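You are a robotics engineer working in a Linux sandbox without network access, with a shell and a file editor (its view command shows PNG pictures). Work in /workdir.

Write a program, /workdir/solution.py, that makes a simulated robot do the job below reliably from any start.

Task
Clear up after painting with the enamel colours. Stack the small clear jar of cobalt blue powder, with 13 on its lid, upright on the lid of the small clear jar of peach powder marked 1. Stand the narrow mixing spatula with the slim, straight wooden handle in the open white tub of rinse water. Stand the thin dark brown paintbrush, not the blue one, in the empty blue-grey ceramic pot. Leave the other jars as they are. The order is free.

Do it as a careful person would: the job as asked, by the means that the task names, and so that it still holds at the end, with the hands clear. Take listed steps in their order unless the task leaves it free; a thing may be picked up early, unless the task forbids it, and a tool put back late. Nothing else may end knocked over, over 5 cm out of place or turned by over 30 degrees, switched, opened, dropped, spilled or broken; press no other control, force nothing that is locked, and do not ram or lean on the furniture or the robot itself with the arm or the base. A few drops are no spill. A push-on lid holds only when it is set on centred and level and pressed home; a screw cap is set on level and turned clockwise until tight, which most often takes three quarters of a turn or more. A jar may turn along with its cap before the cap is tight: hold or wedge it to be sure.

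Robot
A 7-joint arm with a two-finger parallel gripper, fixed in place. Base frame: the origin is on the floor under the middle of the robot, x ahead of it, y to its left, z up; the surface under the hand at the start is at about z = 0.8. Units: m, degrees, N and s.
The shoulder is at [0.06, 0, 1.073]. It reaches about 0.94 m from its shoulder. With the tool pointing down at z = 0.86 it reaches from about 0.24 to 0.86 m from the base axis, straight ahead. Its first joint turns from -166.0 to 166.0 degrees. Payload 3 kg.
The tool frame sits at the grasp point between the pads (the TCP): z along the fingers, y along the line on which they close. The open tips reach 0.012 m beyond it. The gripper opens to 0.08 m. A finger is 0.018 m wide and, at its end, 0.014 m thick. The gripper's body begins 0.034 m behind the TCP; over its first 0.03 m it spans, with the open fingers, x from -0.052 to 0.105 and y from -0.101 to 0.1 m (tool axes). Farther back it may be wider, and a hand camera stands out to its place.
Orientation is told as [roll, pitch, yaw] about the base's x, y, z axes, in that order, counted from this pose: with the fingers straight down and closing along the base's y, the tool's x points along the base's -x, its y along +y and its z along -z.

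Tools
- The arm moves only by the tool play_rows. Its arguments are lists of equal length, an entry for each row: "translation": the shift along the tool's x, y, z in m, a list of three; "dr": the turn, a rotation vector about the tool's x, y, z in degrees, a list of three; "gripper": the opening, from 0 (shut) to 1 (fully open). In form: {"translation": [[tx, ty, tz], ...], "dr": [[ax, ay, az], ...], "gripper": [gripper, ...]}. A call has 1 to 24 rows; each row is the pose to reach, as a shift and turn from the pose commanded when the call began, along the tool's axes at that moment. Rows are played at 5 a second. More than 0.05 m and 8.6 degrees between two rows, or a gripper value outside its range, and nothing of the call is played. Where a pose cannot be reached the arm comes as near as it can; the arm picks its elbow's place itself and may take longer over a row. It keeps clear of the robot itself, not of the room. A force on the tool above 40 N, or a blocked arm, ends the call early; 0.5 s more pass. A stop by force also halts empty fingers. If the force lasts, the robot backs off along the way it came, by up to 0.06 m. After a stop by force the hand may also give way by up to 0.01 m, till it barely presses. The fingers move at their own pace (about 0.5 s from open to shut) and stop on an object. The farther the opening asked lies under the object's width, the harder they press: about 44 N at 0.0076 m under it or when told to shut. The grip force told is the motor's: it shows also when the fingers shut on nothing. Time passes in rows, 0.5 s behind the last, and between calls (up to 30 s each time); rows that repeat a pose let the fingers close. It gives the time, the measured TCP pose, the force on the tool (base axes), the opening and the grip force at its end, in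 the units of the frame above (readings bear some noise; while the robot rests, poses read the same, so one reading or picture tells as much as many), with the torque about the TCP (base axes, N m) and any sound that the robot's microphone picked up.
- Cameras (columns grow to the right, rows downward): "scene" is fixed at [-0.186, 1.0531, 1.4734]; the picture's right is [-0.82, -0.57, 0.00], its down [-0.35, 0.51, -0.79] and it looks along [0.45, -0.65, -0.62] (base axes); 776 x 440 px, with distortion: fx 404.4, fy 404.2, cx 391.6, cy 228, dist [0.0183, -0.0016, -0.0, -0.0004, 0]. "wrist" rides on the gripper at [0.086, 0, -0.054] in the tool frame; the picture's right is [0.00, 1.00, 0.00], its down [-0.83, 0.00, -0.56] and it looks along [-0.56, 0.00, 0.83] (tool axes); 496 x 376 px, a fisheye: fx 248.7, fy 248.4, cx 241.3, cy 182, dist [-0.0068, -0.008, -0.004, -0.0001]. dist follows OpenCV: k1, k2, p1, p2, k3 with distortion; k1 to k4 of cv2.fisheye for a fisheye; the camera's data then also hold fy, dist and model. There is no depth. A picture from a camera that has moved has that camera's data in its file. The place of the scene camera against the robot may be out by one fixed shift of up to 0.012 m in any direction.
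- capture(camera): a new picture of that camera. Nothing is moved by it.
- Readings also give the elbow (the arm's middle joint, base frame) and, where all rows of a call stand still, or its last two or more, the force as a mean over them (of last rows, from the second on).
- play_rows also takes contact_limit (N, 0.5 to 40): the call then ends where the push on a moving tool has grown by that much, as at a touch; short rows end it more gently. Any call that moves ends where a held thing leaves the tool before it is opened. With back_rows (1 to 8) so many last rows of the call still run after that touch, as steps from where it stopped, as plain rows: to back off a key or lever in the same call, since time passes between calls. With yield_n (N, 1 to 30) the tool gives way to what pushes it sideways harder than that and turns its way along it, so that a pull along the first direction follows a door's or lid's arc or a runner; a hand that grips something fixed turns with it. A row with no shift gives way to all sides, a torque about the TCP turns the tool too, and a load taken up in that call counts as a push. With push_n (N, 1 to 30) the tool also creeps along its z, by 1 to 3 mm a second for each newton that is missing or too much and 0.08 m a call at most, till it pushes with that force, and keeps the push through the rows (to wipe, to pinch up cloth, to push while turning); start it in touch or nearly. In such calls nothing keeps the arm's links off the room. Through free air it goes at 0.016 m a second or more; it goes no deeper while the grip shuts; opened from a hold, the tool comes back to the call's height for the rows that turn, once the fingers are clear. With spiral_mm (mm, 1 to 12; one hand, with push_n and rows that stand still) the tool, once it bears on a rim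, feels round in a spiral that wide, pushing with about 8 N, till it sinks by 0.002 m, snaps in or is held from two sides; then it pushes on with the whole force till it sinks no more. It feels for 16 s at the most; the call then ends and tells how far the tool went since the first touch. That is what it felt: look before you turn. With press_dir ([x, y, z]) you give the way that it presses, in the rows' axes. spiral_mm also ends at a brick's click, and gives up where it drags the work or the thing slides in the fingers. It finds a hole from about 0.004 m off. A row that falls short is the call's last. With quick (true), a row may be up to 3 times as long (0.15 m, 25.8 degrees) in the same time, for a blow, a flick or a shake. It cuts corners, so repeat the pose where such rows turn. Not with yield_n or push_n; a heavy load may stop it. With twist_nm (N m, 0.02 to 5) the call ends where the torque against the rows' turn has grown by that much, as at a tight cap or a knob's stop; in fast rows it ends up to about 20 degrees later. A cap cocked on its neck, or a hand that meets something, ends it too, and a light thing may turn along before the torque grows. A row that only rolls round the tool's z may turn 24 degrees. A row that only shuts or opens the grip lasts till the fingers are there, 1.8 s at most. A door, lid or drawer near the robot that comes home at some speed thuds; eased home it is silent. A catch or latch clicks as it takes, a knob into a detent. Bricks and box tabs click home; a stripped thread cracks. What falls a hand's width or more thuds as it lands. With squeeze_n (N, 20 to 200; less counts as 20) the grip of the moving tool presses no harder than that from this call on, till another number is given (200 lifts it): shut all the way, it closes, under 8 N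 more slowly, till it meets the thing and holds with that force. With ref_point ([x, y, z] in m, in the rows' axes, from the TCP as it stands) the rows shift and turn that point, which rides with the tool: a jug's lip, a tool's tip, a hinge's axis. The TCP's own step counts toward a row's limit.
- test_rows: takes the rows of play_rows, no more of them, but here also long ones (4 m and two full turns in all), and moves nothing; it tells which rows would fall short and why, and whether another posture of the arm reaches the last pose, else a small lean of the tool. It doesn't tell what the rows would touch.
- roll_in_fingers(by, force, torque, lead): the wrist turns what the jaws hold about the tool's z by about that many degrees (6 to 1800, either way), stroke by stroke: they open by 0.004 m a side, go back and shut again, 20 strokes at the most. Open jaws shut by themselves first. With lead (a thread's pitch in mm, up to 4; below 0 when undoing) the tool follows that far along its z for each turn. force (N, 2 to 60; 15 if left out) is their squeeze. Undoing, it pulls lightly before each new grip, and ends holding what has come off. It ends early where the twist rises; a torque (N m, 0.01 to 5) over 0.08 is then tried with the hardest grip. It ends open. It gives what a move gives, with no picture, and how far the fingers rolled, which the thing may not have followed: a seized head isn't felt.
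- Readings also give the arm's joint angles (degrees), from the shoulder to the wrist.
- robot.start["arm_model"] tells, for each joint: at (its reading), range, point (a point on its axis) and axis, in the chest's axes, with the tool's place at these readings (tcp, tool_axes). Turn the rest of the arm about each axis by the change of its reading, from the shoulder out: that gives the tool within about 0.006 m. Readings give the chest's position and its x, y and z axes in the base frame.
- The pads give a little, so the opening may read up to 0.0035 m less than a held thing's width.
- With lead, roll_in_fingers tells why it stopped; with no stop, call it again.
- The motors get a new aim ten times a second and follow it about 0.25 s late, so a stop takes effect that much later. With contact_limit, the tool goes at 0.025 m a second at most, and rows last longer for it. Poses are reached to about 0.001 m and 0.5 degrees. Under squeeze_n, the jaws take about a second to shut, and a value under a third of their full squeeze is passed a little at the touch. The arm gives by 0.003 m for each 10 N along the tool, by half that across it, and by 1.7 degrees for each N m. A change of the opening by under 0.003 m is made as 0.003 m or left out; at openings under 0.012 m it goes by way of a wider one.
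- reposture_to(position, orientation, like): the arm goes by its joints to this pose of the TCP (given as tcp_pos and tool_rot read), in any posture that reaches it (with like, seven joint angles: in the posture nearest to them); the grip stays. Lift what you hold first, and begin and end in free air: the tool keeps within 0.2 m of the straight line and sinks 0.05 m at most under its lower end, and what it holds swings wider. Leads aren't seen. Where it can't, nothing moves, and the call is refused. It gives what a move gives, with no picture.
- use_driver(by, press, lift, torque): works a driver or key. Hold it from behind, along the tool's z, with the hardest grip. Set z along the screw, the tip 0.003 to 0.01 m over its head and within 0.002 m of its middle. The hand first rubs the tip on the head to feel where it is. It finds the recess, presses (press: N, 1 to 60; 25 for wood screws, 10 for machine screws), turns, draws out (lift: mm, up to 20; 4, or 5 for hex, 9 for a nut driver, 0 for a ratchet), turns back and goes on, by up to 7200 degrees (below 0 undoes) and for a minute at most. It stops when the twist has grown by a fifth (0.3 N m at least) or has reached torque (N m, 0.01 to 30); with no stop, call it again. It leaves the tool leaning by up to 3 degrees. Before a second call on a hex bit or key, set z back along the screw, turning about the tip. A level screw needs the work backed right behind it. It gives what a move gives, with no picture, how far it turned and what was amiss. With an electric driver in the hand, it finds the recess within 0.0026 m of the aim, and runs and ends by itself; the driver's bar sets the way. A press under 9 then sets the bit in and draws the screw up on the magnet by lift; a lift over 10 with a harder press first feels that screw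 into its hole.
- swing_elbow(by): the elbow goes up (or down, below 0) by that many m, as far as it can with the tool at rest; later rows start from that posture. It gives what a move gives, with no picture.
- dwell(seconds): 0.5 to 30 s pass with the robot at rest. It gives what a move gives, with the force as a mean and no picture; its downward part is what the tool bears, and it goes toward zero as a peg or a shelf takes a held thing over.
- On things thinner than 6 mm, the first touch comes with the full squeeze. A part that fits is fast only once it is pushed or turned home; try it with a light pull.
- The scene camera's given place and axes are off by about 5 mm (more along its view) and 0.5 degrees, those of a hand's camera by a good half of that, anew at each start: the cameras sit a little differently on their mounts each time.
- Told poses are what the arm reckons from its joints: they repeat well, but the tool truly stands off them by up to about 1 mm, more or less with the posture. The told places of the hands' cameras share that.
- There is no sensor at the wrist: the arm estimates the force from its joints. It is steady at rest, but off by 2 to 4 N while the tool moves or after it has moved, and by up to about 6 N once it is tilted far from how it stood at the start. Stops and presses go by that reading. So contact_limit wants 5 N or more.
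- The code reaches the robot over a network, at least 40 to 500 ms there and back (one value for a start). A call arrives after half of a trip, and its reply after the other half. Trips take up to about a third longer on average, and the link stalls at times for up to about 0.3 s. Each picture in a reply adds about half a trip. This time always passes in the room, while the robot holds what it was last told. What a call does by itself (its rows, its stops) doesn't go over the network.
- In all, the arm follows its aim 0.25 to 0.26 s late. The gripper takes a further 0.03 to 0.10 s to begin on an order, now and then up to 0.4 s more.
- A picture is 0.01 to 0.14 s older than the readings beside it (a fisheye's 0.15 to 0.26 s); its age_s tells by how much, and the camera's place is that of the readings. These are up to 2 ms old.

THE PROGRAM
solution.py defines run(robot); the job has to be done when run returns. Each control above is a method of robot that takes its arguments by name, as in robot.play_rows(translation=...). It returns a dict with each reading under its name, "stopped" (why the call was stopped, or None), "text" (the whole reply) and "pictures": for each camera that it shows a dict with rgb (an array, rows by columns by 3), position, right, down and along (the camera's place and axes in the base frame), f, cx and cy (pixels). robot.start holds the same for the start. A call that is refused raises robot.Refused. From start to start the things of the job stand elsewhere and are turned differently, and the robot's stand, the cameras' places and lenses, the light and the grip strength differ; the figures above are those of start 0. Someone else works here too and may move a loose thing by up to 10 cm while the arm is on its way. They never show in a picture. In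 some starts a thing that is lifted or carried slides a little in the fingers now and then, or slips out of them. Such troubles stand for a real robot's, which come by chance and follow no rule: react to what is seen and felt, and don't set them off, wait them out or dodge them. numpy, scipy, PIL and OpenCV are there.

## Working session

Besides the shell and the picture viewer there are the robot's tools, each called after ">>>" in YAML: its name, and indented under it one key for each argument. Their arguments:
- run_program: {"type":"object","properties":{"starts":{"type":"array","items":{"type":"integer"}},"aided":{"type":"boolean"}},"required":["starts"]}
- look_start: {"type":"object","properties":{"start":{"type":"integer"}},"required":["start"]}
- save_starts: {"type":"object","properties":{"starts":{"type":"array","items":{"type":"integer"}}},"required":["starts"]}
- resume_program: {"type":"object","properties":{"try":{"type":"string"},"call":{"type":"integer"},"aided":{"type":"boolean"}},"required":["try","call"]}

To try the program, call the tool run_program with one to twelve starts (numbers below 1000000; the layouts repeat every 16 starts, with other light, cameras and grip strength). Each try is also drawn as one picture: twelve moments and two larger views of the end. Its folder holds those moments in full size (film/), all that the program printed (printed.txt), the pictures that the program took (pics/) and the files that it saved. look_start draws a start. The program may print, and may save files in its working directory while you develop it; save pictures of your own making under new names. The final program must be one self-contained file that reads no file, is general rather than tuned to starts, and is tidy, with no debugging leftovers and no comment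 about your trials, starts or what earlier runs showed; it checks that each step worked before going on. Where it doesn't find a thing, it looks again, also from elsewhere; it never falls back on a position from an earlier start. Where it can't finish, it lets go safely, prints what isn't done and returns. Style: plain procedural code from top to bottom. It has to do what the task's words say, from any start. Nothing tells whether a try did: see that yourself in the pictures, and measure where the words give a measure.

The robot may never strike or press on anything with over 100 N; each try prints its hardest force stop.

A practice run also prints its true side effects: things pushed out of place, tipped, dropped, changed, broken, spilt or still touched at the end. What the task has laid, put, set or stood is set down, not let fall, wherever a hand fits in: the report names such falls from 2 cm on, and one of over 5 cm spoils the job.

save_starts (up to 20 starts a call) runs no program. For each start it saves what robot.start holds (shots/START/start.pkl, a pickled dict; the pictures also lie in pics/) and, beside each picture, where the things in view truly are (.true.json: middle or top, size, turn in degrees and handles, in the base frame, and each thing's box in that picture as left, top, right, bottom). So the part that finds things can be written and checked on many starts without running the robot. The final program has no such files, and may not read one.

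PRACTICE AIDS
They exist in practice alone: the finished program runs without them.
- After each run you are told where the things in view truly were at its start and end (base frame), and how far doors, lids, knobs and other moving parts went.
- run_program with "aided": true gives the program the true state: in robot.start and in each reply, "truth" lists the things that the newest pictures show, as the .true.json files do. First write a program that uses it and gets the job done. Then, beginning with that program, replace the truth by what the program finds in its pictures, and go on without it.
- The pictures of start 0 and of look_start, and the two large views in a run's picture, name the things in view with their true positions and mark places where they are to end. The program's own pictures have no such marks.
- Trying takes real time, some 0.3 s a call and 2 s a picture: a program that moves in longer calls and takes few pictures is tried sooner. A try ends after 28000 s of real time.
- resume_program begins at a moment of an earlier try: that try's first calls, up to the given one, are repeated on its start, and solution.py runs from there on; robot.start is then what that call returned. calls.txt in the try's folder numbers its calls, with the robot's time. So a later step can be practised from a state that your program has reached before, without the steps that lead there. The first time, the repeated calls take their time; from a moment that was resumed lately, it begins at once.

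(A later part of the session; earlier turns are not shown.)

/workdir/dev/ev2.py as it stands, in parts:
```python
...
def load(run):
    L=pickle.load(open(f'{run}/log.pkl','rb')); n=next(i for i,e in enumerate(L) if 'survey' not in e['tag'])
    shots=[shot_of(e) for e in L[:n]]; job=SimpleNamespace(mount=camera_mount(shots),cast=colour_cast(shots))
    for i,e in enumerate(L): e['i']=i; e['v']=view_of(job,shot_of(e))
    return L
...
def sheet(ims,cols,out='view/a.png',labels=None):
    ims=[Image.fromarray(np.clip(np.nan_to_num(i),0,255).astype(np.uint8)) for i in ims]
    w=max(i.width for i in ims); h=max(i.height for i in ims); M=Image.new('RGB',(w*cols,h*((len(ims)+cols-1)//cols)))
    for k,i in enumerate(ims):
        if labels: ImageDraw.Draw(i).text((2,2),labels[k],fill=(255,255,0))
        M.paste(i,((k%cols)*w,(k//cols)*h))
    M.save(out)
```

```bash
cd /workdir && grep -B7 -A4 -m1 "passed its limit" runs/026_start96/log.txt | cut -c1-190; grep -B1 "passed its limit" runs/026_start96/log.txt | cut -c1-190; echo; grep -A26 "fault drop fine" runs/026_start101/log.txt | tail -3 | cut -c1-150;  grep -A48 "fault drop fine" runs/026_start101/log.txt | tail -22 | cut -c1-170; grep -h -B1 "passed its limit" runs/01[0-6]*/log.txt | cut -c1-170
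```

```text
      FIND fine brush [0.1658 0.5112 0.803  0.2275 0.4444 0.803 ] err [ 0.8  0.2  0.   0.5 -0.   0. ]
    >> look_again ['fine brush'] True
   pic 97 stand_stick:804/take_stick:997/take_stick:702
    >> plan_stick_grip ['fine brush'] (array([  0.15557074,   0.52223312,   0.815     , 132.75191782,
        15.        ]), np.float64(0.016))
 603.6 play_ stand_stick:804/take_stick:997/take_stick:704 p[0.1564 0.5223 0.9391] r[ -0 15 133.] g0.0500/0 f[-2 1 -0.] q[ 64 13 19 122 -19 57 -38.]
 607.9 play_ stand_stick:804/take_stick:997/take_stick:705 p[0.1555 0.5218 0.8561] r[ -0 15 133.] g0.0500/0 f[ 1 1 -2.] q[ 65 22 17 124 -25 48 -32.]
   !! stopped in row 18: the force on the tool passed its limit at 40 N (the readings are from after the stop); the commanded pose is now the measured one ['stopped in row 18: the force on t
    >> take_stick ['fine brush'] None
 610.4 play_ rise:540 p[0.1554 0.5217 0.9394] r[ -0 15 133.] g0.0500/0 f[-1 1 -1.] q[ 63 12 20 122 -19 57 -38.]
 611.8 play_ p[0.1553 0.5217 0.9393] r[ -0 15 133.] g0.0800/0 f[-2 1 -1.] q[ 63 13 20 122 -19 57 -38.]
    >> stick_stands ['fine brush'] False
 607.9 play_ stand_stick:804/take_stick:997/take_stick:705 p[0.1555 0.5218 0.8561] r[ -0 15 133.] g0.0500/0 f[ 1 1 -2.] q[ 65 22 17 124 -25 48 -32.]
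   !! stopped in row 18: the force on the tool passed its limit at 40 N (the readings are from after the stop); the commanded pose is now the measured one ['stopped in row 18: the force on t
--
 964.1 play_ stand_stick:804/take_stick:997/take_stick:705 p[0.1558 0.5232 0.8557] r[ -0 15 132.] g0.0500/0 f[-1 1 0.] q[ 63 22 19 123 -25 48 -32.]
   !! stopped in row 18: the force on the tool passed its limit at 40 N (the readings are from after the stop); the commanded pose is now the measured one ['stopped in row 18: the force on t
--
 990.8 play_ stand_stick:804/take_stick:997/take_stick:705 p[0.1561 0.5224 0.8563] r[ 0 15 132.] g0.0500/0 f[-0 2 -1.] q[ 63 22 20 123 -26 49 -32.]
   !! stopped in row 18: the force on the tool passed its limit at 40 N (the readings are from after the stop); the commanded pose is now the measured one ['stopped in row 18: the force on t

      score 0.91 [0.492 0.473 0.803] 246
      FIND fine brush [0.4735 0.4294 0.803  0.437  0.3461 0.803 ] err [ 0.5 -0.6  0.  -0.5 -0.2  0. ]
    >> locate ['fine brush'] [0.4729 0.4294 0.803  0.4364 0.3461 0.803 ]
    >> plan_stick_grip ['fine brush'] (array([ 0.47886007,  0.44319276,  0.815     , 74.38922851, 15.        ]), np.float64(0.019091898363452615))
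 423.5 play_ stand_stick:804/take_stick:997/take_stick:700/travel:549 p[0.479 0.444 0.9401] r[ 0 15 74.] g0.0800/0 f[-1 -2 1.] q[ 26 29 26 99 -19 70 -14.]
   pic 54 stand_stick:804/take_stick:997/take_stick:700/look_again:655
      score 0.91 [0.492 0.472 0.803] 246
      FIND fine brush [0.4731 0.4292 0.803  0.4367 0.3458 0.803 ] err [ 0.1 -0.8  0.  -0.7 -0.5  0. ]
    >> look_again ['fine brush'] True
   pic 55 stand_stick:804/take_stick:997/take_stick:702
    >> plan_stick_grip ['fine brush'] (array([ 0.47913266,  0.44293343,  0.815     , 74.42092785, 15.        ]), np.float64(0.019091898363452615))
 425.9 play_ stand_stick:804/take_stick:997/take_stick:704 p[0.479 0.4439 0.9401] r[ 0 15 74.] g0.0499/0 f[-1 -2 1.] q[ 26 29 26 99 -19 70 -14.]
 430.2 play_ stand_stick:804/take_stick:997/take_stick:705 p[0.4791 0.4437 0.8556] r[ 0 15 74.] g0.0499/0 f[-1 -1 2.] q[ 27 36 24 101 -23 62 -12.]
   pic 56 stand_stick:804/take_stick:997/take_stick:705/look_again:655
      score 0.83 [0.492 0.475 0.803] 246
      FIND fine brush [0.4742 0.4325 0.803  0.4379 0.349  0.803 ] err [1.2 2.5 0.  0.4 2.8 0. ]
    >> look_again ['fine brush'] True
    >> plan_stick_grip ['fine brush'] (array([ 0.4801375 ,  0.44621629,  0.815     , 74.5105962 , 15.        ]), np.float64(0.019091898363452615))
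    >> take_stick ['fine brush'] None
 433.2 play_ rise:540 p[0.479 0.4432 0.9407] r[ 0 15 75.] g0.0499/0 f[ 0 1 -1.] q[ 26 29 26 99 -19 70 -15.]
 434.7 play_ p[0.4791 0.4433 0.9402] r[ 0 15 75.] g0.0800/0 f[ 0 -0 -1.] q[ 26 29 26 99 -19 70 -15.]
    >> stick_stands ['fine brush'] False
 437.2 play_ stand_stick:802/locate:641/close_in:611/look_at:586/travel:549 p[0.469 0.5205 0.9988] r[ 0 20 22.] g0.0800/0 f[-1 -1 1.] q[34 38 22 75 -3 86 31.]
   pic 57 stand_stick:802/locate:641/close_in:611/look_at:587
      ring 0.130 0.91
 148.2 play_ stand_stick:705/take_stick:635 p[0.4211 0.1182 0.8142] r[ 0 15 -82.] g0.0161/0 f[-0 1 0.] q[-37 12 52 159 24 13 72.]
   !! stopped in row 9: the force on the tool passed its limit at 40 N (the readings are from after the stop); the commanded pose is now the measured one ['stopped in row
```

```bash
cd /workdir && cat > dev/t20.py <<'E'
import sys; sys.path.insert(0,'dev')
from ev2 import *
ims=[];lab=[]
for s,want in ((131,[('mixing spatula',1)]),(134,[('mixing spatula',1),('fine brush',1)]),(96,[('fine brush',1)]),(101,[('fine brush',1)])):
    L=pickle.load(open(f'runs/026_start{s}/log.pkl','rb'))
    for n,k in want:
        idx=[i for i,e in enumerate(L) if 'take_stick' in e['tag'] and any(f[0]==n for f in e.get('finds',[])) and e['state']['tcp_pos'][2]>0.92]
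        i=idx[k]
        for j in (i-1,i): ims.append(L[j]['pic']['rgb']); lab.append(f'{s} {j}')
sheet(ims,4,labels=lab)
E
python3 dev/t20.py
```

```text
(no output)
```

View /workdir/view/a.png

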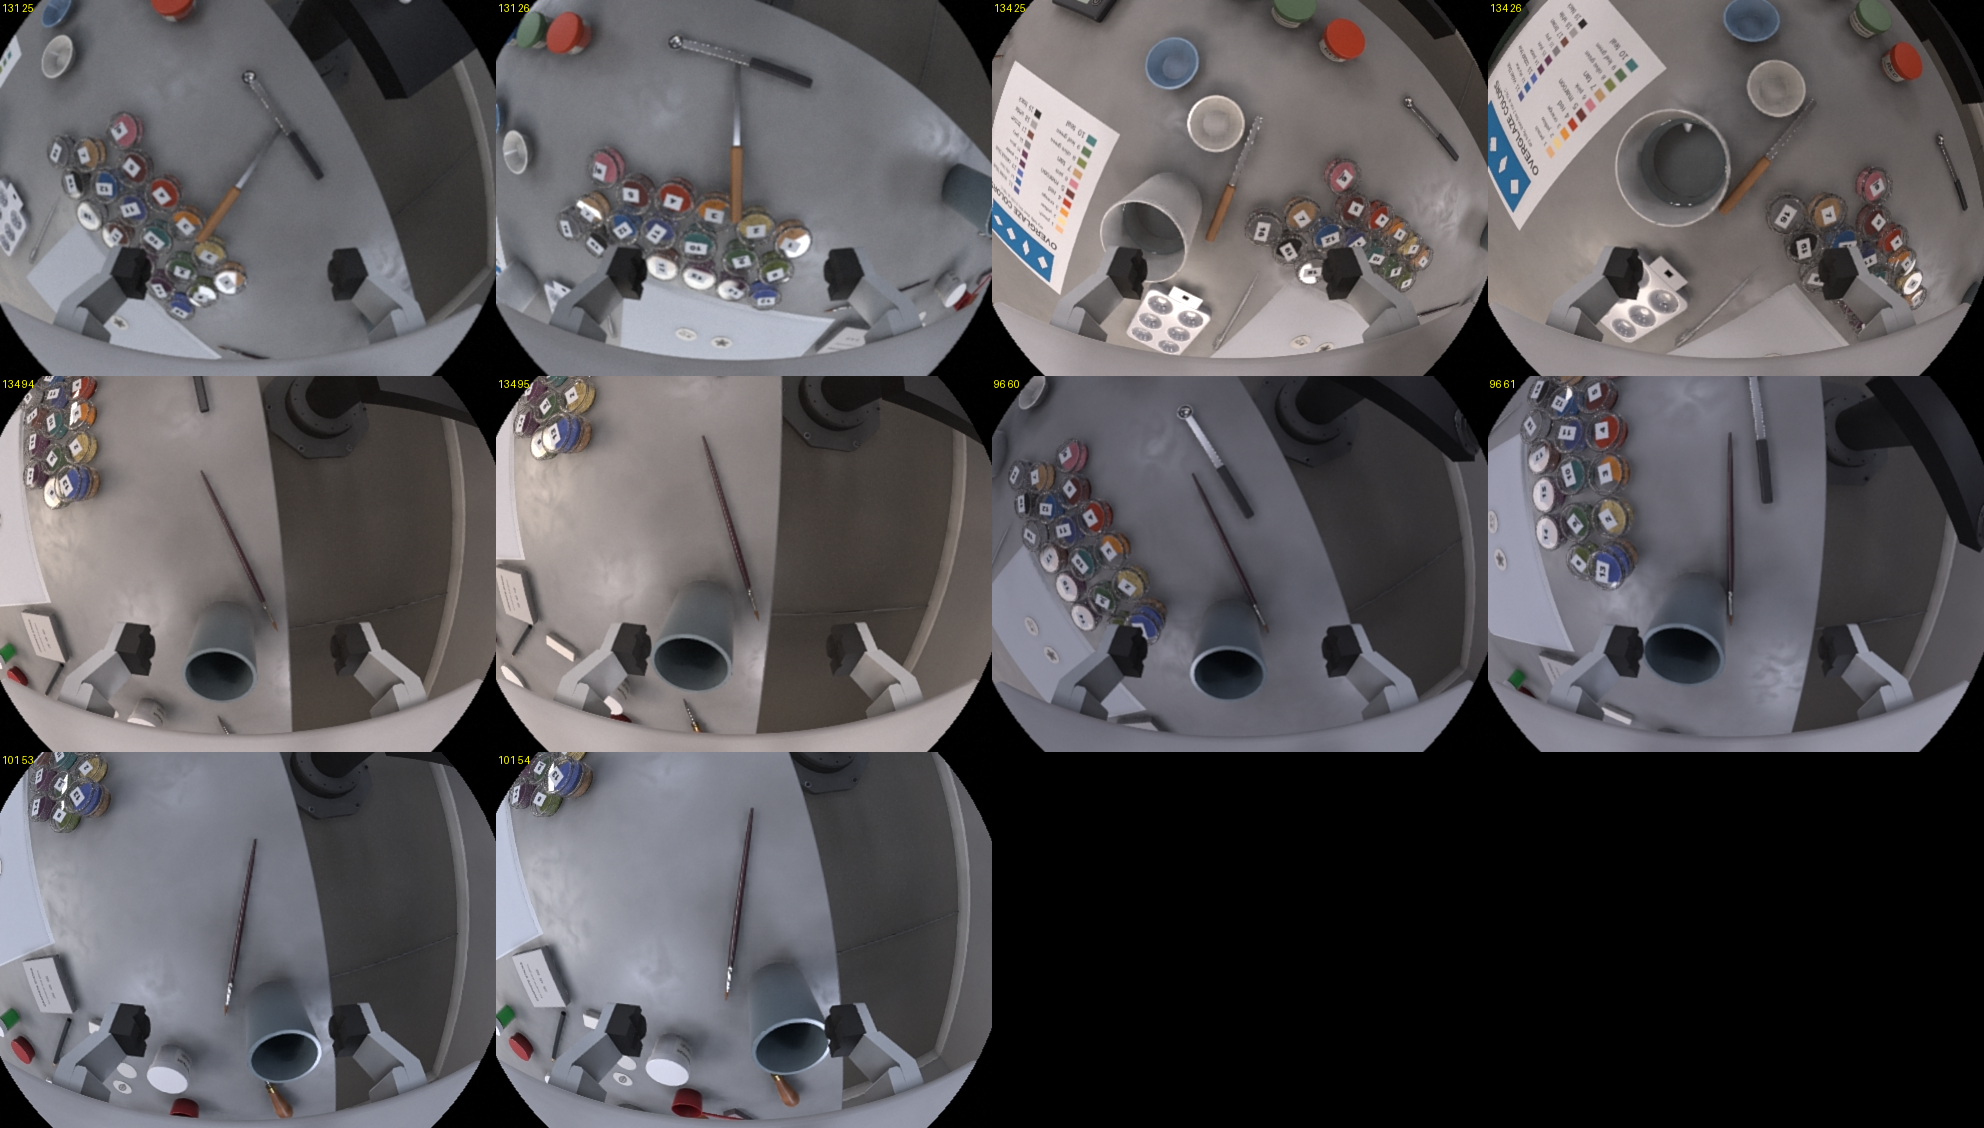

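```bash
cd /workdir && cp dev/main.py dev/main_v4.py && grep -A70 "fault drop mixing" runs/026_start131/log.txt | grep -v -E "ring|score|pic " | tail -32 | cut -c1-160; sed -n '/^def plan_stick_grip/,/^def sight_holder/p' dev/main.py
```

```text
      FIND mixing spatula [0.4146 0.1731 0.806  0.3513 0.1497 0.806 ] err [-0.4 -0.9 -7.  -0.2 -1.2 -7. ]
    >> look_again ['mixing spatula'] True
    >> plan_stick_grip ['mixing spatula'] (array([ 0.44539826,  0.18654038,  0.815     , 20.31026785, 15.        ]), np.float64(0.0162))
 163.6 play_ stand_stick:804/take_stick:997/take_stick:704 p[0.4455 0.1867 0.9398] r[ 0 15 20.] g0.0500/0 f[-2 0 2.] q[ 16 -1  9 138  2 58  4.]
 167.8 play_ stand_stick:804/take_stick:997/take_stick:705 p[0.4451 0.1865 0.8551] r[ 0 15 20.] g0.0500/0 f[2 0 2.] q[ 22 10  4 140  1 45  4.]
      FIND mixing spatula [0.4157 0.1735 0.806  0.3525 0.15   0.806 ] err [ 0.7 -0.5 -7.   0.9 -0.9 -7. ]
    >> look_again ['mixing spatula'] True
    >> plan_stick_grip ['mixing spatula'] (array([ 0.44714425,  0.18522113,  0.815     , 12.40302048, 15.        ]), np.float64(0.023091898363452615))
 170.3 play_ stand_stick:804/take_stick:997/take_stick:710 p[0.4476 0.1856 0.8554] r[ 0 15 12.] g0.0230/0 f[ 2 -0 1.] q[ 21 10  3 140  4 45  9.]
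 175.0 play_ stand_stick:804/take_stick:997/take_stick:711 p[0.4473 0.1856 0.8192] r[ 0 15 12.] g0.0230/0 f[ 2 -1 0.] q[ 21 15  3 140  4 40  9.]
 178.0 play_ stand_stick:804/take_stick:997/take_stick:712 p[0.4471 0.1855 0.8146] r[ 0 15 12.] g0.0227/0 f[ 1 -0 0.] q[ 21 16  3 140  4 39  9.]
   !! stopped in row 12: the force on the tool changed by as much as was asked; the commanded pose now lies on the row's line, as far along as the tool got ["st
 179.1 play_ stand_stick:804/take_stick:997/take_stick:717 p[0.4472 0.1856 0.8146] r[ 0 15 12.] g0.0230/0 f[ 1 -0 -0.] q[ 21 16  4 140  4 39  9.]
 180.3 play_ stand_stick:804/take_stick:997/take_stick:720/shut:533 p[0.4471 0.1856 0.8146] r[ 0 15 12.] g0.0101/21 f[ 1 -0 -1.] q[ 21 16  3 140  4 39  9.]
      held mixing spatula [35.1  1.   7. ] yaw -169.0 tilt 11 [0.8, 0.833]
 181.3 play_ stand_stick:804/take_stick:997/take_stick:720/shut:534 p[0.4471 0.1856 0.8146] r[ 0 15 12.] g0.0101/21 f[ 1 -0 -0.] q[ 21 16  3 140  4 39  9.]
      held mixing spatula [35.3  0.   7.1] yaw -169.0 tilt 11 [0.8, 0.833]
 182.3 play_ stand_stick:804/take_stick:997/take_stick:720/shut:535 p[0.4471 0.1856 0.8146] r[ 0 15 12.] g0.0101/21 f[ 1 -0 -1.] q[ 21 16  3 140  4 39  9.]
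      held mixing spatula [35.3  0.   7.1] yaw -168.0 tilt 11 [0.8, 0.833]
 183.8 play_ stand_stick:804/take_stick:997/take_stick:721 p[0.4471 0.1856 0.8146] r[ 0 15 12.] g0.0162/0 f[ 1 -0 -1.] q[ 21 16  4 140  4 39  9.]
      MOVED mixing spatula [0.412, 0.178, 0.817] -168.0 -> [0.412, 0.177, 0.812] -164.0 35
 185.0 play_ stand_stick:804/take_stick:997/take_stick:722/shut:533 p[0.4471 0.1856 0.8146] r[ 0 15 12.] g0.0101/21 f[ 1 -0 -1.] q[ 21 16  3 140  4 39  9.]
      held mixing spatula [34.2  0.  11. ] yaw -167.0 tilt 10 [0.797, 0.829]
 186.1 play_ stand_stick:804/take_stick:997/take_stick:722/shut:534 p[0.4471 0.1856 0.8146] r[ 0 15 12.] g0.0101/20 f[ 1 -0 -1.] q[ 21 16  4 140  4 39  9.]
      held mixing spatula [34.2  0.  11. ] yaw -167.0 tilt 10 [0.797, 0.829]
 187.2 play_ stand_stick:804/take_stick:997/take_stick:722/shut:535 p[0.4471 0.1856 0.8146] r[ 0 15 12.] g0.0101/21 f[ 1 -0 -1.] q[ 21 16  4 140  4 39  9.]
      held mixing spatula [34.2  0.  11. ] yaw -167.0 tilt 10 [0.797, 0.829]
 188.8 play_ stand_stick:804/take_stick:997/take_stick:728 p[0.4471 0.1855 0.8397] r[ 0 15 12.] g0.0101/21 f[ 2 -1 -1.] q[ 21 12  4 140  4 42  9.]
      held mixing spatula [34.2  0.1 11.1] yaw -167.0 tilt 10 [0.822, 0.855]
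 191.0 play_ stand_stick:804/take_stick:997/take_stick:729 p[0.4465 0.1858 0.9797] r[ 0 15 12.] g0.0101/21 f[ 0 -1 -0.] q[ 21 -5  4 136  4 63 10.]
      held mixing spatula [34.6 -0.1 11.2] yaw -167.0 tilt 10 [0.962, 0.995]
    >> take_stick ['mixing spatula'] [15.2     0.1064]
def plan_stick_grip(job, kind, view):
    """Chooses a grip with room for the hand, the fingers and the swing of the stick as a skew grip shuts on it.

    Gives its pose and the opening to go down with.
    """
    middle, tip = job.places[kind.name].reshape(2, 3)
    yaw = bearing(tip - middle)
    grips = np.roll(kind.grips, -job.blocked[kind.name])
    swings = np.degrees(np.min([free_widths(view, tip - back * heading(yaw), yaw, kind.width / 2) / (grips.max() - back)
                                for back in (0.01, 0.035, 0.06)], 0))
    plans = []
    for (rank, grip), skew, tilt in itertools.product(enumerate(grips), range(-40, 41, 8), (15, 25)):
        point = tip - grip * heading(yaw)
        hand_yaw = yaw + 180 + skew
        half = kind.width / 2 + 0.011 * np.tan(np.radians(abs(skew)))
        free = free_widths(view, point, hand_yaw, half)
        right, left = np.where(free < FINGER - 0.002, 0.003, np.clip((free - FINGER - 0.001) / 2.5, 0.0012, 0.005))
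        point += (left - right) / 2 * heading(hand_yaw + 90) + (0.015 - kind.height) * UP
        pose = make_pose(point, hand_yaw, tilt)
        cost = (0.2 * rank + abs(skew) / 8 + 1.5 * (tilt > 15) + 200 * np.maximum(FINGER + 0.007 - free, 0).sum()
                + 1000 * max(0.010 - clearance(job, pose), 0) + 100 * (not reachable(at_height(pose, pose[2] + 0.05)))
                + 0.1 * max(abs(skew) - swings[int(skew > 0)], 0))
        plans.append((cost, pose, 2 * half + left + right))
    return min(plans, key=lambda plan: plan[0])[1:]


def holds_stick(job, kind):
    return 0.002 < job.gap < kind.width + 0.003


def take_stick(job, kind):
    """Takes the stick near its upper end. Gives how it is held, or None if it is not."""
    pose, _ = plan_stick_grip(job, kind, job.close_views[-1])
    if not (travel(job, within_reach(at_height(pose, CRUISE))) and look_again(job, kind)):
        return None
    above = look(job)
    pose, _ = plan_stick_grip(job, kind, above)
    move(job, within_reach(at_height(pose, CRUISE)), 0.05)
    if not (move(job, pose[:3] + 0.04 * UP, pace=0.005, contact_limit=10) and look_again(job, kind)):
        return None
    pose, opening = plan_stick_grip(job, kind, above)
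    if clearance_on_way(job, at_height(pose, job.pose[2])) < 0.003:
        return None
    move(job, at_height(pose, job.pose[2]), opening, pace=0.01)
    if move(job, pose[:3] + 0.004 * UP, pace=0.002, contact_limit=8):
        move(job, pose[:3] - 0.003 * UP, pace=0.0007, contact_limit=6)
    if job.pose[2] > pose[2] + 0.0025:
        job.blocked[kind.name] += 1
        if job.blocked[kind.name] < 4 or job.pose[2] > pose[2] + 0.03:
            return None
    move(job, job.pose[:3] + 0.0005 * UP)

    # The jaws first shut slowly, to swing the stick into line without flicking it, and then take a firm grip.
    shut(job, 20)
    move(job, job.pose, kind.width + 0.006)
    shut(job, 200)
    if not holds_stick(job, kind):
        move(job, job.pose, opening)
        return None
    job.origin = job.pose
    hold = np.array([job.pose[4], apart(job.places[kind.name][3:], job.pose[:3] + job.axes @ PINCH)])
    move(job, job.pose[:3] + 0.025 * UP, pace=0.008)
    move(job, within_reach(at_height(job.pose, CRUISE + 0.04)), pace=0.02)
    return hold if holds_stick(job, kind) else None


def sight_holder(job, kind, yaw):
```

```bash
cd /workdir; wc -l dev/main.py; cat dev/main.py | sed -n 1,420p
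```

```text
983 dev/main.py
"""Clears up after painting: the spatula into the rinse tub, jar 13 onto jar 1, the fine brush into its pot.

Everything is found with the wrist camera. Its fisheye pictures are resampled onto level planes at the heights of the
things, where these show in their true size. A pose of the hand is [x, y, z, yaw, tilt]. The place of a holder is the
middle of its rim, that of a jar the middle of its lid, that of a stick (spatula or brush) its middle followed by the
end that is to go down. Lengths are in metres and angles in degrees.
"""
import itertools
from collections import Counter
from types import SimpleNamespace

import cv2
import numpy as np
from scipy import ndimage, optimize, signal
from scipy.spatial.transform import Rotation

# The robot and the table.
UP = np.array([0.0, 0.0, 1.0])
TOOL_DOWN = np.diag([-1.0, 1.0, -1.0])
SHOULDER = np.array([0.06, 0.0, 1.073])
TABLE = 0.8
CRUISE = 0.94
HIGH = 1.05
OPEN = 0.08
FINGER = 0.014
PINCH = np.array([-0.008, 0.0, 0.009])
FAN = np.radians(np.arange(-44, 8, 0.25))
CAMERA_AT = np.array([0.086, 0.0, -0.0543])
CAMERA_AXES = np.array([[0, 1, 0], [-0.8268, 0, -0.5625], [-0.5625, 0, 0.8268]]).T
HAND_BOXES = [((-0.010, 0.010), (-0.045, 0.045), (-0.034, -0.010)),
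              ((-0.020, 0.020), (-0.101, 0.101), (-0.050, -0.034)),
              ((-0.026, 0.026), (-0.103, 0.103), (-0.080, -0.050)),
              ((-0.031, 0.031), (-0.103, 0.103), (-0.125, -0.080)),
              ((-0.052, -0.028), (-0.018, 0.018), (-0.080, -0.042)),
              ((0.074, 0.110), (-0.014, 0.014), (-0.083, -0.047))]
HAND = np.vstack([list(itertools.product(*[np.linspace(low, high, int((high - low) / 0.015) + 2) for low, high in box]))
                  for box in HAND_BOXES])

# The things. Colours are logarithms: RED is red less green, WARM is red less blue, a tint is (RED, WARM).
LIGHT, RED, WARM, WOOD = range(4)
WOOD_TINT = (0.28, 0.6)
TUB = SimpleNamespace(name='rinse water tub', sort='holder', radius=0.034, lip=0.033, top=0.888, floor=0.802,
                      tint=(0.0, 0.0))
POT = SimpleNamespace(name='brush pot', sort='holder', radius=0.030, lip=0.027, top=0.885, floor=0.805,
                      tint=(-0.115, -0.17))

JAR_RADIUS = 0.019
JAR_LIP = 0.016
JAR_HEIGHT = 0.02
POWDER = 0.012
COBALT = SimpleNamespace(name='cobalt blue powder jar', sort='jar', number='13', rivals=('11', '12'),
                         tint=(-0.12, -0.52), label=(-0.0011, 0.0009))
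PEACH = SimpleNamespace(name='peach powder jar', sort='jar', number='1', rivals=('2', '3', '7'),
                        tint=(0.23, 0.49), label=(0.0027, 0.0022))
DIGITS = {'1': [(-1.4, 1.0), (0.5, 1.9), (0.5, -1.9)],
          '2': [(-1.3, 1.3), (-0.5, 2.0), (0.8, 2.0), (1.3, 1.0), (-1.3, -2.0), (1.4, -2.0)],
          '3': [(-1.3, 1.5), (0, 2.1), (1.3, 1.3), (0, 0.1), (1.5, -1.0), (0, -2.1), (-1.4, -1.4)],
          '7': [(-1.4, 2.0), (1.4, 2.0), (-0.4, -2.0)]}

# A stick is measured from its joint, where the handle meets the metal, towards the end that goes down. Each of its
# parts is (feature, contrast, place along the stick, places (along, across) that it stands out against). Its mark
# weighs the features into one that shows the handle. Its grips and its stations are measured back from the lower end;
# an outline is its widths at the stations, and the spatula has a second one for when it is held edge on. A held stick
# passes through PINCH; how it is held is its slant from the tool's x towards its z, and its reach from there to the
# lower end. FAN is the range of angles under which the hand's camera then sees it.
SPATULA = SimpleNamespace(
    name='mixing spatula', sort='stick', holder=TUB, length=0.135, width=0.010, height=0.006, tip=0.072,
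    handle=(-0.063, 0.0), mark=(0, 0, 1, 0), grips=(0.108, 0.116, 0.101, 0.124),
    stations=(0.0705, 0.0715), outlines=[(0.006, 0.0097), (0.0012, 0.0078)], bevel=7,
    parts=[(WOOD, 0.45, along, [(along, 0.009), (along, -0.009)]) for along in (-0.052, -0.038, -0.024, -0.010)]
    + [(WARM, 0.4, along, [(along, 0.009), (along, -0.009)]) for along in (-0.052, -0.010)]
    + [(WARM, 0.4, -0.010, [(0.012, 0)]), (WARM, 0.4, -0.052, [(-0.075, 0)])])
BRUSH = SimpleNamespace(
    name='fine brush', sort='stick', holder=POT, length=0.182, width=0.006, height=0.003, tip=0.142,
    handle=(0.0, 0.1), mark=(-0.25, 1.5, 0, 0), grips=(0.126, 0.136, 0.116, 0.146, 0.106),
    stations=(0, 0.02, 0.1), outlines=[(0.0022, 0.004, 0.0059)], bevel=1,
    parts=[(LIGHT, -0.25, along, [(along, 0.006), (along, -0.006)]) for along in (0.04, 0.07, 0.1)]
    + [(RED, 0.07, along, [(along, 0.007), (along, -0.007)]) for along in (0.012, 0.045, 0.08)]
    + [(LIGHT, 0.45, -0.012, [(0.03, 0)]), (RED, 0.08, 0.012, [(-0.012, 0)]),
       (WARM, 0.1, -0.034, [(-0.034, 0.006), (-0.034, -0.006), (-0.012, 0)])])

# Looking. A survey is the half angle of an arc over the table and the stands (radius, height, tilt) along it.
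FIRST_SURVEY = (60, [(0.60, 1.10, 0), (0.47, 1.12, 20)])
CLOSE_SURVEY = (65, [(0.66, 1.05, 0), (0.42, 1.06, 20), (0.56, 1.05, 10)])
WIDE_SURVEY = (105, [(0.45, 1.15, 20), (0.62, 1.12, 0)])
VIEW_DISTANCE = {'holder': 0.2, 'jar': 0.14, 'stick': 0.24}
AGREEMENT = {'holder': 0.006, 'jar': 0.003, 'stick': 0.015}


# ---------------------------------------------------------------- geometry

def heading(angle):
    return np.array([np.cos(np.radians(angle)), np.sin(np.radians(angle)), 0.0])


def bearing(vector):
    return np.degrees(np.arctan2(vector[1], vector[0]))


def azimuth(point):
    return bearing(point[:3] - SHOULDER)


def apart(one, other):
    """The level distance between two points, places or poses."""
    return np.linalg.norm(one[:2] - other[:2])


def at_height(point, z):
    return np.r_[point[:2], z, point[3:]]


def axes_of(yaw, tilt, roll=0):
    return Rotation.from_euler('ZXY', [yaw, roll, tilt], degrees=True).as_matrix() @ TOOL_DOWN


def make_pose(point, yaw, tilt):
    """A pose with its yaw wrapped into the range of the wrist."""
    ahead = azimuth(point)
    return np.r_[point, ahead + (yaw - ahead + 135) % 360 - 135, tilt]


def reachable(pose):
    """Whether the wrist joint lies near enough to the shoulder in this pose."""
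    along = axes_of(*pose[3:])[:, 2]
    flange = pose[:3] - 0.207 * along - SHOULDER
    return np.hypot(flange @ along, np.linalg.norm(np.cross(flange, along)) - 0.088) < 0.70


def within_reach(pose):
    while not reachable(pose):
        pose = pose - np.r_[0.01 * heading(azimuth(pose)), 0, 0]
    return pose


def clearance(job, pose):
    """The room between the hand and the things that stand tall."""
    points = pose[:3] + HAND @ axes_of(*pose[3:]).T
    room = 0.05
    for top, radius in job.tall.values():
        beside = np.linalg.norm(points[:, :2] - top[:2], axis=1) - radius
        room = min(room, np.maximum(beside, points[:, 2] - top[2]).min())
    return room


def clearance_on_way(job, pose):
    return min(clearance(job, step) for step in np.linspace(job.pose, pose, 20))


# ---------------------------------------------------------------- pictures

def pixels_of(picture, rays):
    """Where rays, given in the camera's axes, fall in its fisheye picture."""
    spread = np.hypot(rays[..., 0], rays[..., 1]) + 1e-9
    angle = np.arctan2(spread, rays[..., 2])
    scale = angle * np.polyval([*picture['dist'][::-1], 1], angle ** 2) / spread
    pixels = rays[..., :2] * scale[..., None] * [picture['f'], picture['fy']] + [picture['cx'], picture['cy']]
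    return pixels.astype(np.float32)


def camera_mount(shots):
    """Finds how the camera really sits on the hand, from the outlines of the finger pads in its pictures."""
    grey = np.log(np.median([shot['rgb'].mean(2) for shot in shots], 0) + 8).astype(np.float32)
    grey = cv2.GaussianBlur(grey, (0, 0), 0.8)
    outline, outward = [], []
    for side, share in itertools.product((-1, 1), np.linspace(0.2, 0.8, 8)):
        corner = np.array([0.0075, side * (shots[0]['gap'] / 2 + 0.0103), 0.0109])
        outline += [corner - [0, side * share * 0.0065, 0], corner - [0, 0, share * 0.018]]
        outward += [(0, 0, 0.0006), (0, side * 0.0006, 0)]
    probes = np.array([np.add(outline, outward), np.subtract(outline, outward)])

    def mount(change):
        return CAMERA_AT + change[:3] / 1000, CAMERA_AXES @ Rotation.from_rotvec(UP * change[3] / 100).as_matrix()

    def misfit(change, cap):
        at, axes = mount(change)
        outside, inside = cv2.remap(grey, pixels_of(shots[0], (probes - at) @ axes), None, cv2.INTER_LINEAR)
        return -np.minimum(outside - inside, cap).mean()

    shifts = itertools.product(np.arange(-7, 7.1, 0.7), repeat=3)
    coarse = min((np.r_[shift, 0] for shift in shifts), key=lambda change: misfit(change, 0.5))
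    simplex = coarse + np.vstack([np.zeros(4), 0.4 * np.eye(4)])
    return mount(optimize.minimize(misfit, coarse, (np.inf,), 'Nelder-Mead', options={'initial_simplex': simplex}).x)


def colour_cast(shots):
    """The tint of the light, taken from the brighter half of what is seen, most of which is grey table."""
    colours = np.log(np.vstack([shot['rgb'][20:230:4, 60:440:4].reshape(-1, 3) for shot in shots]) + 8.0)
    light = colours.mean(1)
    return np.median((colours - light[:, None])[light > np.median(light)], 0)


def view_of(job, shot):
    at, axes = job.mount
    return dict(shot, at=shot['tool_at'] + shot['tool_axes'] @ at, axes=shot['tool_axes'] @ axes,
                log=(np.log(shot['rgb'] + 8.0) - job.cast).astype(np.float32))


def patch(centre, yaw, half_length, half_width, step):
    """A level grid of points; its columns run along the yaw."""
    along = np.arange(-round(half_length / step), round(half_length / step) + 1) * step
    across = np.arange(-round(half_width / step), round(half_width / step) + 1) * step
    return centre[:3] + along[None, :, None] * heading(yaw) + across[:, None, None] * heading(yaw + 90)


def colours_at(view, points):
    """The colours of a grid of points; NaN where they are out of the picture or behind the hand."""
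    rays = (points - view['at']) @ view['axes']
    colours = cv2.remap(view['log'], pixels_of(view, rays), None, cv2.INTER_LINEAR, borderValue=(np.nan,) * 3)
    side, down, ahead = np.moveaxis(rays, -1, 0)
    behind_hand = (down > 0.6 * ahead) | ((down > 0.25 * ahead) & (np.abs(side) > 4 * view['gap'] * ahead))
    colours[behind_hand | (np.hypot(side, down) > 1.5 * ahead)] = np.nan
    return colours


def likeness(colours, tint):
    red, green, blue = cv2.split(colours)
    return np.exp(-((red - green - tint[0]) / 0.06) ** 2 - ((red - blue - tint[1]) / 0.13) ** 2)


def features(colours):
    red, green, blue = cv2.split(colours)
    return cv2.merge([(red + green + blue) / 3, red - green, red - blue, likeness(colours, WOOD_TINT) ** 0.4])


def summits(scores, centre, step, count):
    """The highest points of a square map, as (score, point), each well away from the others."""
    scores = scores.copy()
    found = []
    for _ in range(count):
        _, score, _, spot = cv2.minMaxLoc(scores)
        found.append((score, centre[:3] + step * np.r_[np.subtract(spot, (len(scores) - 1) / 2), 0]))
        cv2.circle(scores, spot, round(0.03 / step), -1, cv2.FILLED)
    return found


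def blend(maps):
    """The mean of several (scores, share seen) maps of one area."""
    scores, seen = np.sum(maps, 0)
    return scores / (seen + 0.5)


# ---------------------------------------------------------------- finding holders and jars

def ring_map(view, centre, radius, half, step):
    """For each point round the centre: how well edges follow a ring about it, and how much of that ring is seen."""
    reach = int(radius / step) + 4
    colours = colours_at(view, patch(centre, 0, half + reach * step, half + reach * step, step))
    across, along = np.gradient(cv2.GaussianBlur(colours, (5, 5), 0.8), axis=(0, 1))
    edges = ((along + 1j * across) ** 2).sum(-1)
    seen = np.isfinite(edges)
    edges = np.where(seen, edges, 0)
    edges /= cv2.blur(np.abs(edges), (3, 3)) + 0.002
    spokes = step * (np.arange(-reach, reach + 1) + 1j * np.arange(-reach, reach + 1)[:, None])
    ring = np.exp(-((np.abs(spokes) - radius) / (0.001 + step / 2)) ** 2)
    ring /= ring.sum()
    return (signal.fftconvolve(edges, ring * np.exp(-2j * np.angle(spokes)), 'valid').real,
            signal.fftconvolve(seen, ring, 'valid'))


def spot_holder(kind, views):
    centre = at_height(SHOULDER, kind.top)
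    scores = blend([ring_map(view, centre, kind.lip, 0.95, 0.002) for view in views])
    return [point for score, point in summits(scores, centre, 0.002, 3) if score > 0.4]


def find_holder(kind, view, guess):
    """Finds a rim of the right size and colour near the guess."""
    centre = at_height(guess, kind.top)
    for score, top in summits(ring_map(view, centre, kind.lip, 0.13, 0.001)[0], centre, 0.001, 2):
        if score > 0.6:
            wall = [[top + (kind.lip - inset) * heading(side) for side in range(0, 360, 10)] for inset in (0, 0.002)]
            tint = np.nanmedian(features(colours_at(view, np.array(wall)))[..., RED:WOOD], (0, 1))
            if np.linalg.norm(tint - kind.tint) < 0.12:
                return top
    return None


def powder_map(kind, view, centre, half):
    """For each point round the centre: how much of the jar's colour lies about it, and whether it is seen."""
    powder = likeness(colours_at(view, patch(centre, 0, half, half, 0.002)), kind.tint)
    return ndimage.gaussian_filter(np.nan_to_num(powder), 4), np.isfinite(powder)


def spot_jar(kind, views):
    centre = at_height(SHOULDER, TABLE + JAR_HEIGHT)
    rings = blend([ring_map(view, centre, JAR_LIP, 0.95, 0.002) for view in views])
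    powder = blend([powder_map(kind, view, at_height(centre, TABLE + POWDER), 0.95) for view in views])
    scores = np.tanh(powder / 0.25) * ndimage.maximum_filter(rings, 7) ** 2
    return [point for score, point in summits(scores, centre, 0.002, 4) if score > 0.01]


def label_picture(number):
    """A white label with a number and some of the lid round it, at 0.4 mm to the pixel."""
    canvas = np.full((160, 220), 0.35, np.float32)
    canvas[21:139, 19:201] = 1
    for i, digit in enumerate(number):
        stroke = 10 * (np.array(DIGITS[digit]) + [5.9 * (i - (len(number) - 1) / 2), 0]) + [110, 80]
        cv2.polylines(canvas, [stroke.round().astype(np.int32)], False, 0, 14)
    return cv2.resize(cv2.GaussianBlur(canvas, (0, 0), 4), None, fx=0.25, fy=0.25, interpolation=cv2.INTER_AREA)


def read_lid(kind, view, guesses):
    """Fits the jar's label near the guesses. Gives the middle of the lid if the label bears the right number."""
    label = label_picture(kind.number)
    fits = []
    for guess, yaw, glare in itertools.product(guesses, range(0, 360, 4), (240, np.inf)):
        chart = np.nan_to_num(np.exp(colours_at(view, patch(guess, yaw, 0.024, 0.021, 0.0004))).min(-1), nan=100)
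        chart = np.minimum(chart, np.percentile(np.where(chart < glare, chart, 0), 94))
        match = (cv2.matchTemplate(chart, label, cv2.TM_CCOEFF_NORMED)
                 + cv2.matchTemplate(chart[10:-10, 10:-10], label[10:-10, 10:-10], cv2.TM_CCOEFF_NORMED)) / 2
        _, score, _, (column, row) = cv2.minMaxLoc(match)
        offset = 0.0004 * ([column, row] - (np.array(match.shape[::-1]) - 1) / 2) - kind.label
        lid = guess + offset @ [heading(yaw), heading(yaw + 90)]
        fits.append((score, lid, chart[row + 8:row + 32, column + 8:column + 47]))
    score, lid, digits = max(fits, key=lambda fit: fit[0])
    own, *others = [cv2.matchTemplate(digits, label_picture(number)[10:-10, 10:-10], cv2.TM_CCOEFF_NORMED).max()
                    for number in (kind.number, *kind.rivals)]
    return lid if score > 0.6 and own > max(0.85, *others) else None


def find_jar(kind, view, guess):
    """Finds the jar, be it on the table or on another jar."""
    centre = at_height(guess, TABLE + POWDER)
    for amount, spot in summits(powder_map(kind, view, centre, 0.13)[0], centre, 0.002, 2):
        if amount > 0.12:
            sight = (view['at'] - spot) / (view['at'] - spot)[2]
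            lids = [at_height(spot + foot * sight, TABLE + foot + JAR_HEIGHT) for foot in (0, JAR_HEIGHT)]
            lid = read_lid(kind, view, lids)
            if lid is not None:
                return lid
    return None


def neighbours(views, lid):
    """Where the jars next to this one stand, as offsets from it."""
    scores = np.mean([ring_map(view, lid, JAR_RADIUS - 0.001, 0.06, 0.001)[0] for view in views], 0)
    points = [point for score, point in summits(scores, lid, 0.001, 7) if score > 0.3 and apart(point, lid) > 0.03]
    return np.reshape(points, (-1, 3)) - lid


# ---------------------------------------------------------------- finding sticks

def search_stick(kind, view, centre, half):
    """Tries the stick's parts at every place and yaw round the centre. Gives the best score, joint and yaw."""
    step, rim = 0.0015, 70
    chart = features(colours_at(view, patch(centre, 0, half + rim * step, half + rim * step, step)))
    size = len(chart)

    def shifted(layer, along, across):
        row, column = rim + round(across / step), rim + round(along / step)
        return layer[row:row + size - 2 * rim, column:column + size - 2 * rim]

    def share(layer, contrast, along, others):
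        own = shifted(layer, along, 0)
        return np.tanh(np.minimum.reduce([(own - shifted(layer, *other)) / contrast for other in others]))

    fits = []
    for yaw in range(0, 360, 2):
        turned = cv2.warpAffine(chart, cv2.getRotationMatrix2D(((size - 1) / 2,) * 2, yaw, 1), (size, size))
        layers = cv2.split(cv2.filter2D(turned, -1, np.outer([1, 2, 1], np.ones(11)) / 44))
        shares = np.array([share(layers[feature], *part) for feature, *part in kind.parts])
        scores = np.nan_to_num(np.fmin.reduce(shares) + np.nansum(shares, 0) / len(shares)) / 2
        (score, offset), = summits(scores - 0.15 * np.isnan(shares).sum(0), np.zeros(3), step, 1)
        fits.append((score, centre[:3] + offset[:2] @ [heading(yaw), heading(yaw + 90)], yaw))
    return max(fits, key=lambda fit: fit[0])


def peak(profile):
    """How far the top of a profile lies from its middle, in samples and fractions of one."""
    top = int(np.argmax(profile[1:-1])) + 1
    before, at, after = profile[top - 1:top + 2]
    return top + np.clip((after - before) / (2 * (2 * at - before - after) + 1e-9), -0.5, 0.5) - (len(profile) - 1) / 2


def strip_of(view, joint, yaw, start, end, half_width):
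    """The features of a strip along a stick's line."""
    middle = joint + (start + end) / 2 * heading(yaw)
    strip = np.ma.masked_invalid(features(colours_at(view, patch(middle, yaw, (end - start) / 2, half_width, 0.0005))))
    return strip.filled(np.ma.filled(np.ma.median(strip, (0, 1)), 0))


def align_stick(kind, view, joint, yaw):
    """Refines a stick's line on its handle, and its joint along that line."""
    half = round(kind.width / 0.001)
    bar = np.r_[-np.ones(half), np.ones(2 * half + 1), -np.ones(half)]
    start, end = kind.handle[0] + 0.004, kind.handle[1] - 0.004
    for _ in range(2):
        pieces = np.array_split(strip_of(view, joint, yaw, start, end, kind.width + 0.007) @ kind.mark, 5, axis=1)
        offsets = [0.0005 * peak(np.correlate(piece.mean(1), bar)) for piece in pieces]
        slope, offset = np.polyfit(start + (end - start) * np.linspace(0.1, 0.9, 5), offsets, 1)
        joint, yaw = joint + offset * heading(yaw + 90), yaw + np.degrees(slope)
    line = np.sign(start + end) * strip_of(view, joint, yaw, -0.02, 0.02, 0.001).mean(0) @ kind.mark
    return joint + 0.0005 * peak(np.correlate(line, np.r_[-np.ones(10), 0, np.ones(10)])) * heading(yaw), yaw


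def blade_evidence(view, joint, yaw):
    """How clearly the edges of a blade run on from this end of the spatula's handle."""
    light = strip_of(view, joint, yaw, 0.006, 0.068, 0.012)[..., LIGHT]
    edges = cv2.blur(np.abs(np.gradient(light, axis=0)), (21, 1)) + 0.003
    return np.median(np.log(edges[14:35].max(0) / np.r_[edges[:10], edges[-10:]].max(0)))


def stick_place(kind, joint, yaw):
    return np.r_[joint + (kind.tip - kind.length / 2) * heading(yaw), joint + kind.tip * heading(yaw)]


def spot_stick(kind, views):
    fits = []
    for view in views:
        sight = view['axes'][:, 2]
        centre = view['at'] + sight * (TABLE - view['at'][2]) / sight[2] / 2
        fits.append(search_stick(kind, view, at_height(centre, TABLE + kind.height), 0.26))
    return [stick_place(kind, joint, yaw) for score, joint, yaw in sorted(fits, key=lambda fit: -fit[0])
            if score > 0.45]


def find_stick(kind, view, guess):
    """Finds the stick lying near the guess, and which way it points. The spatula must show wood across its handle."""
    score, joint, yaw = search_stick(kind, view, guess, 0.16)
```

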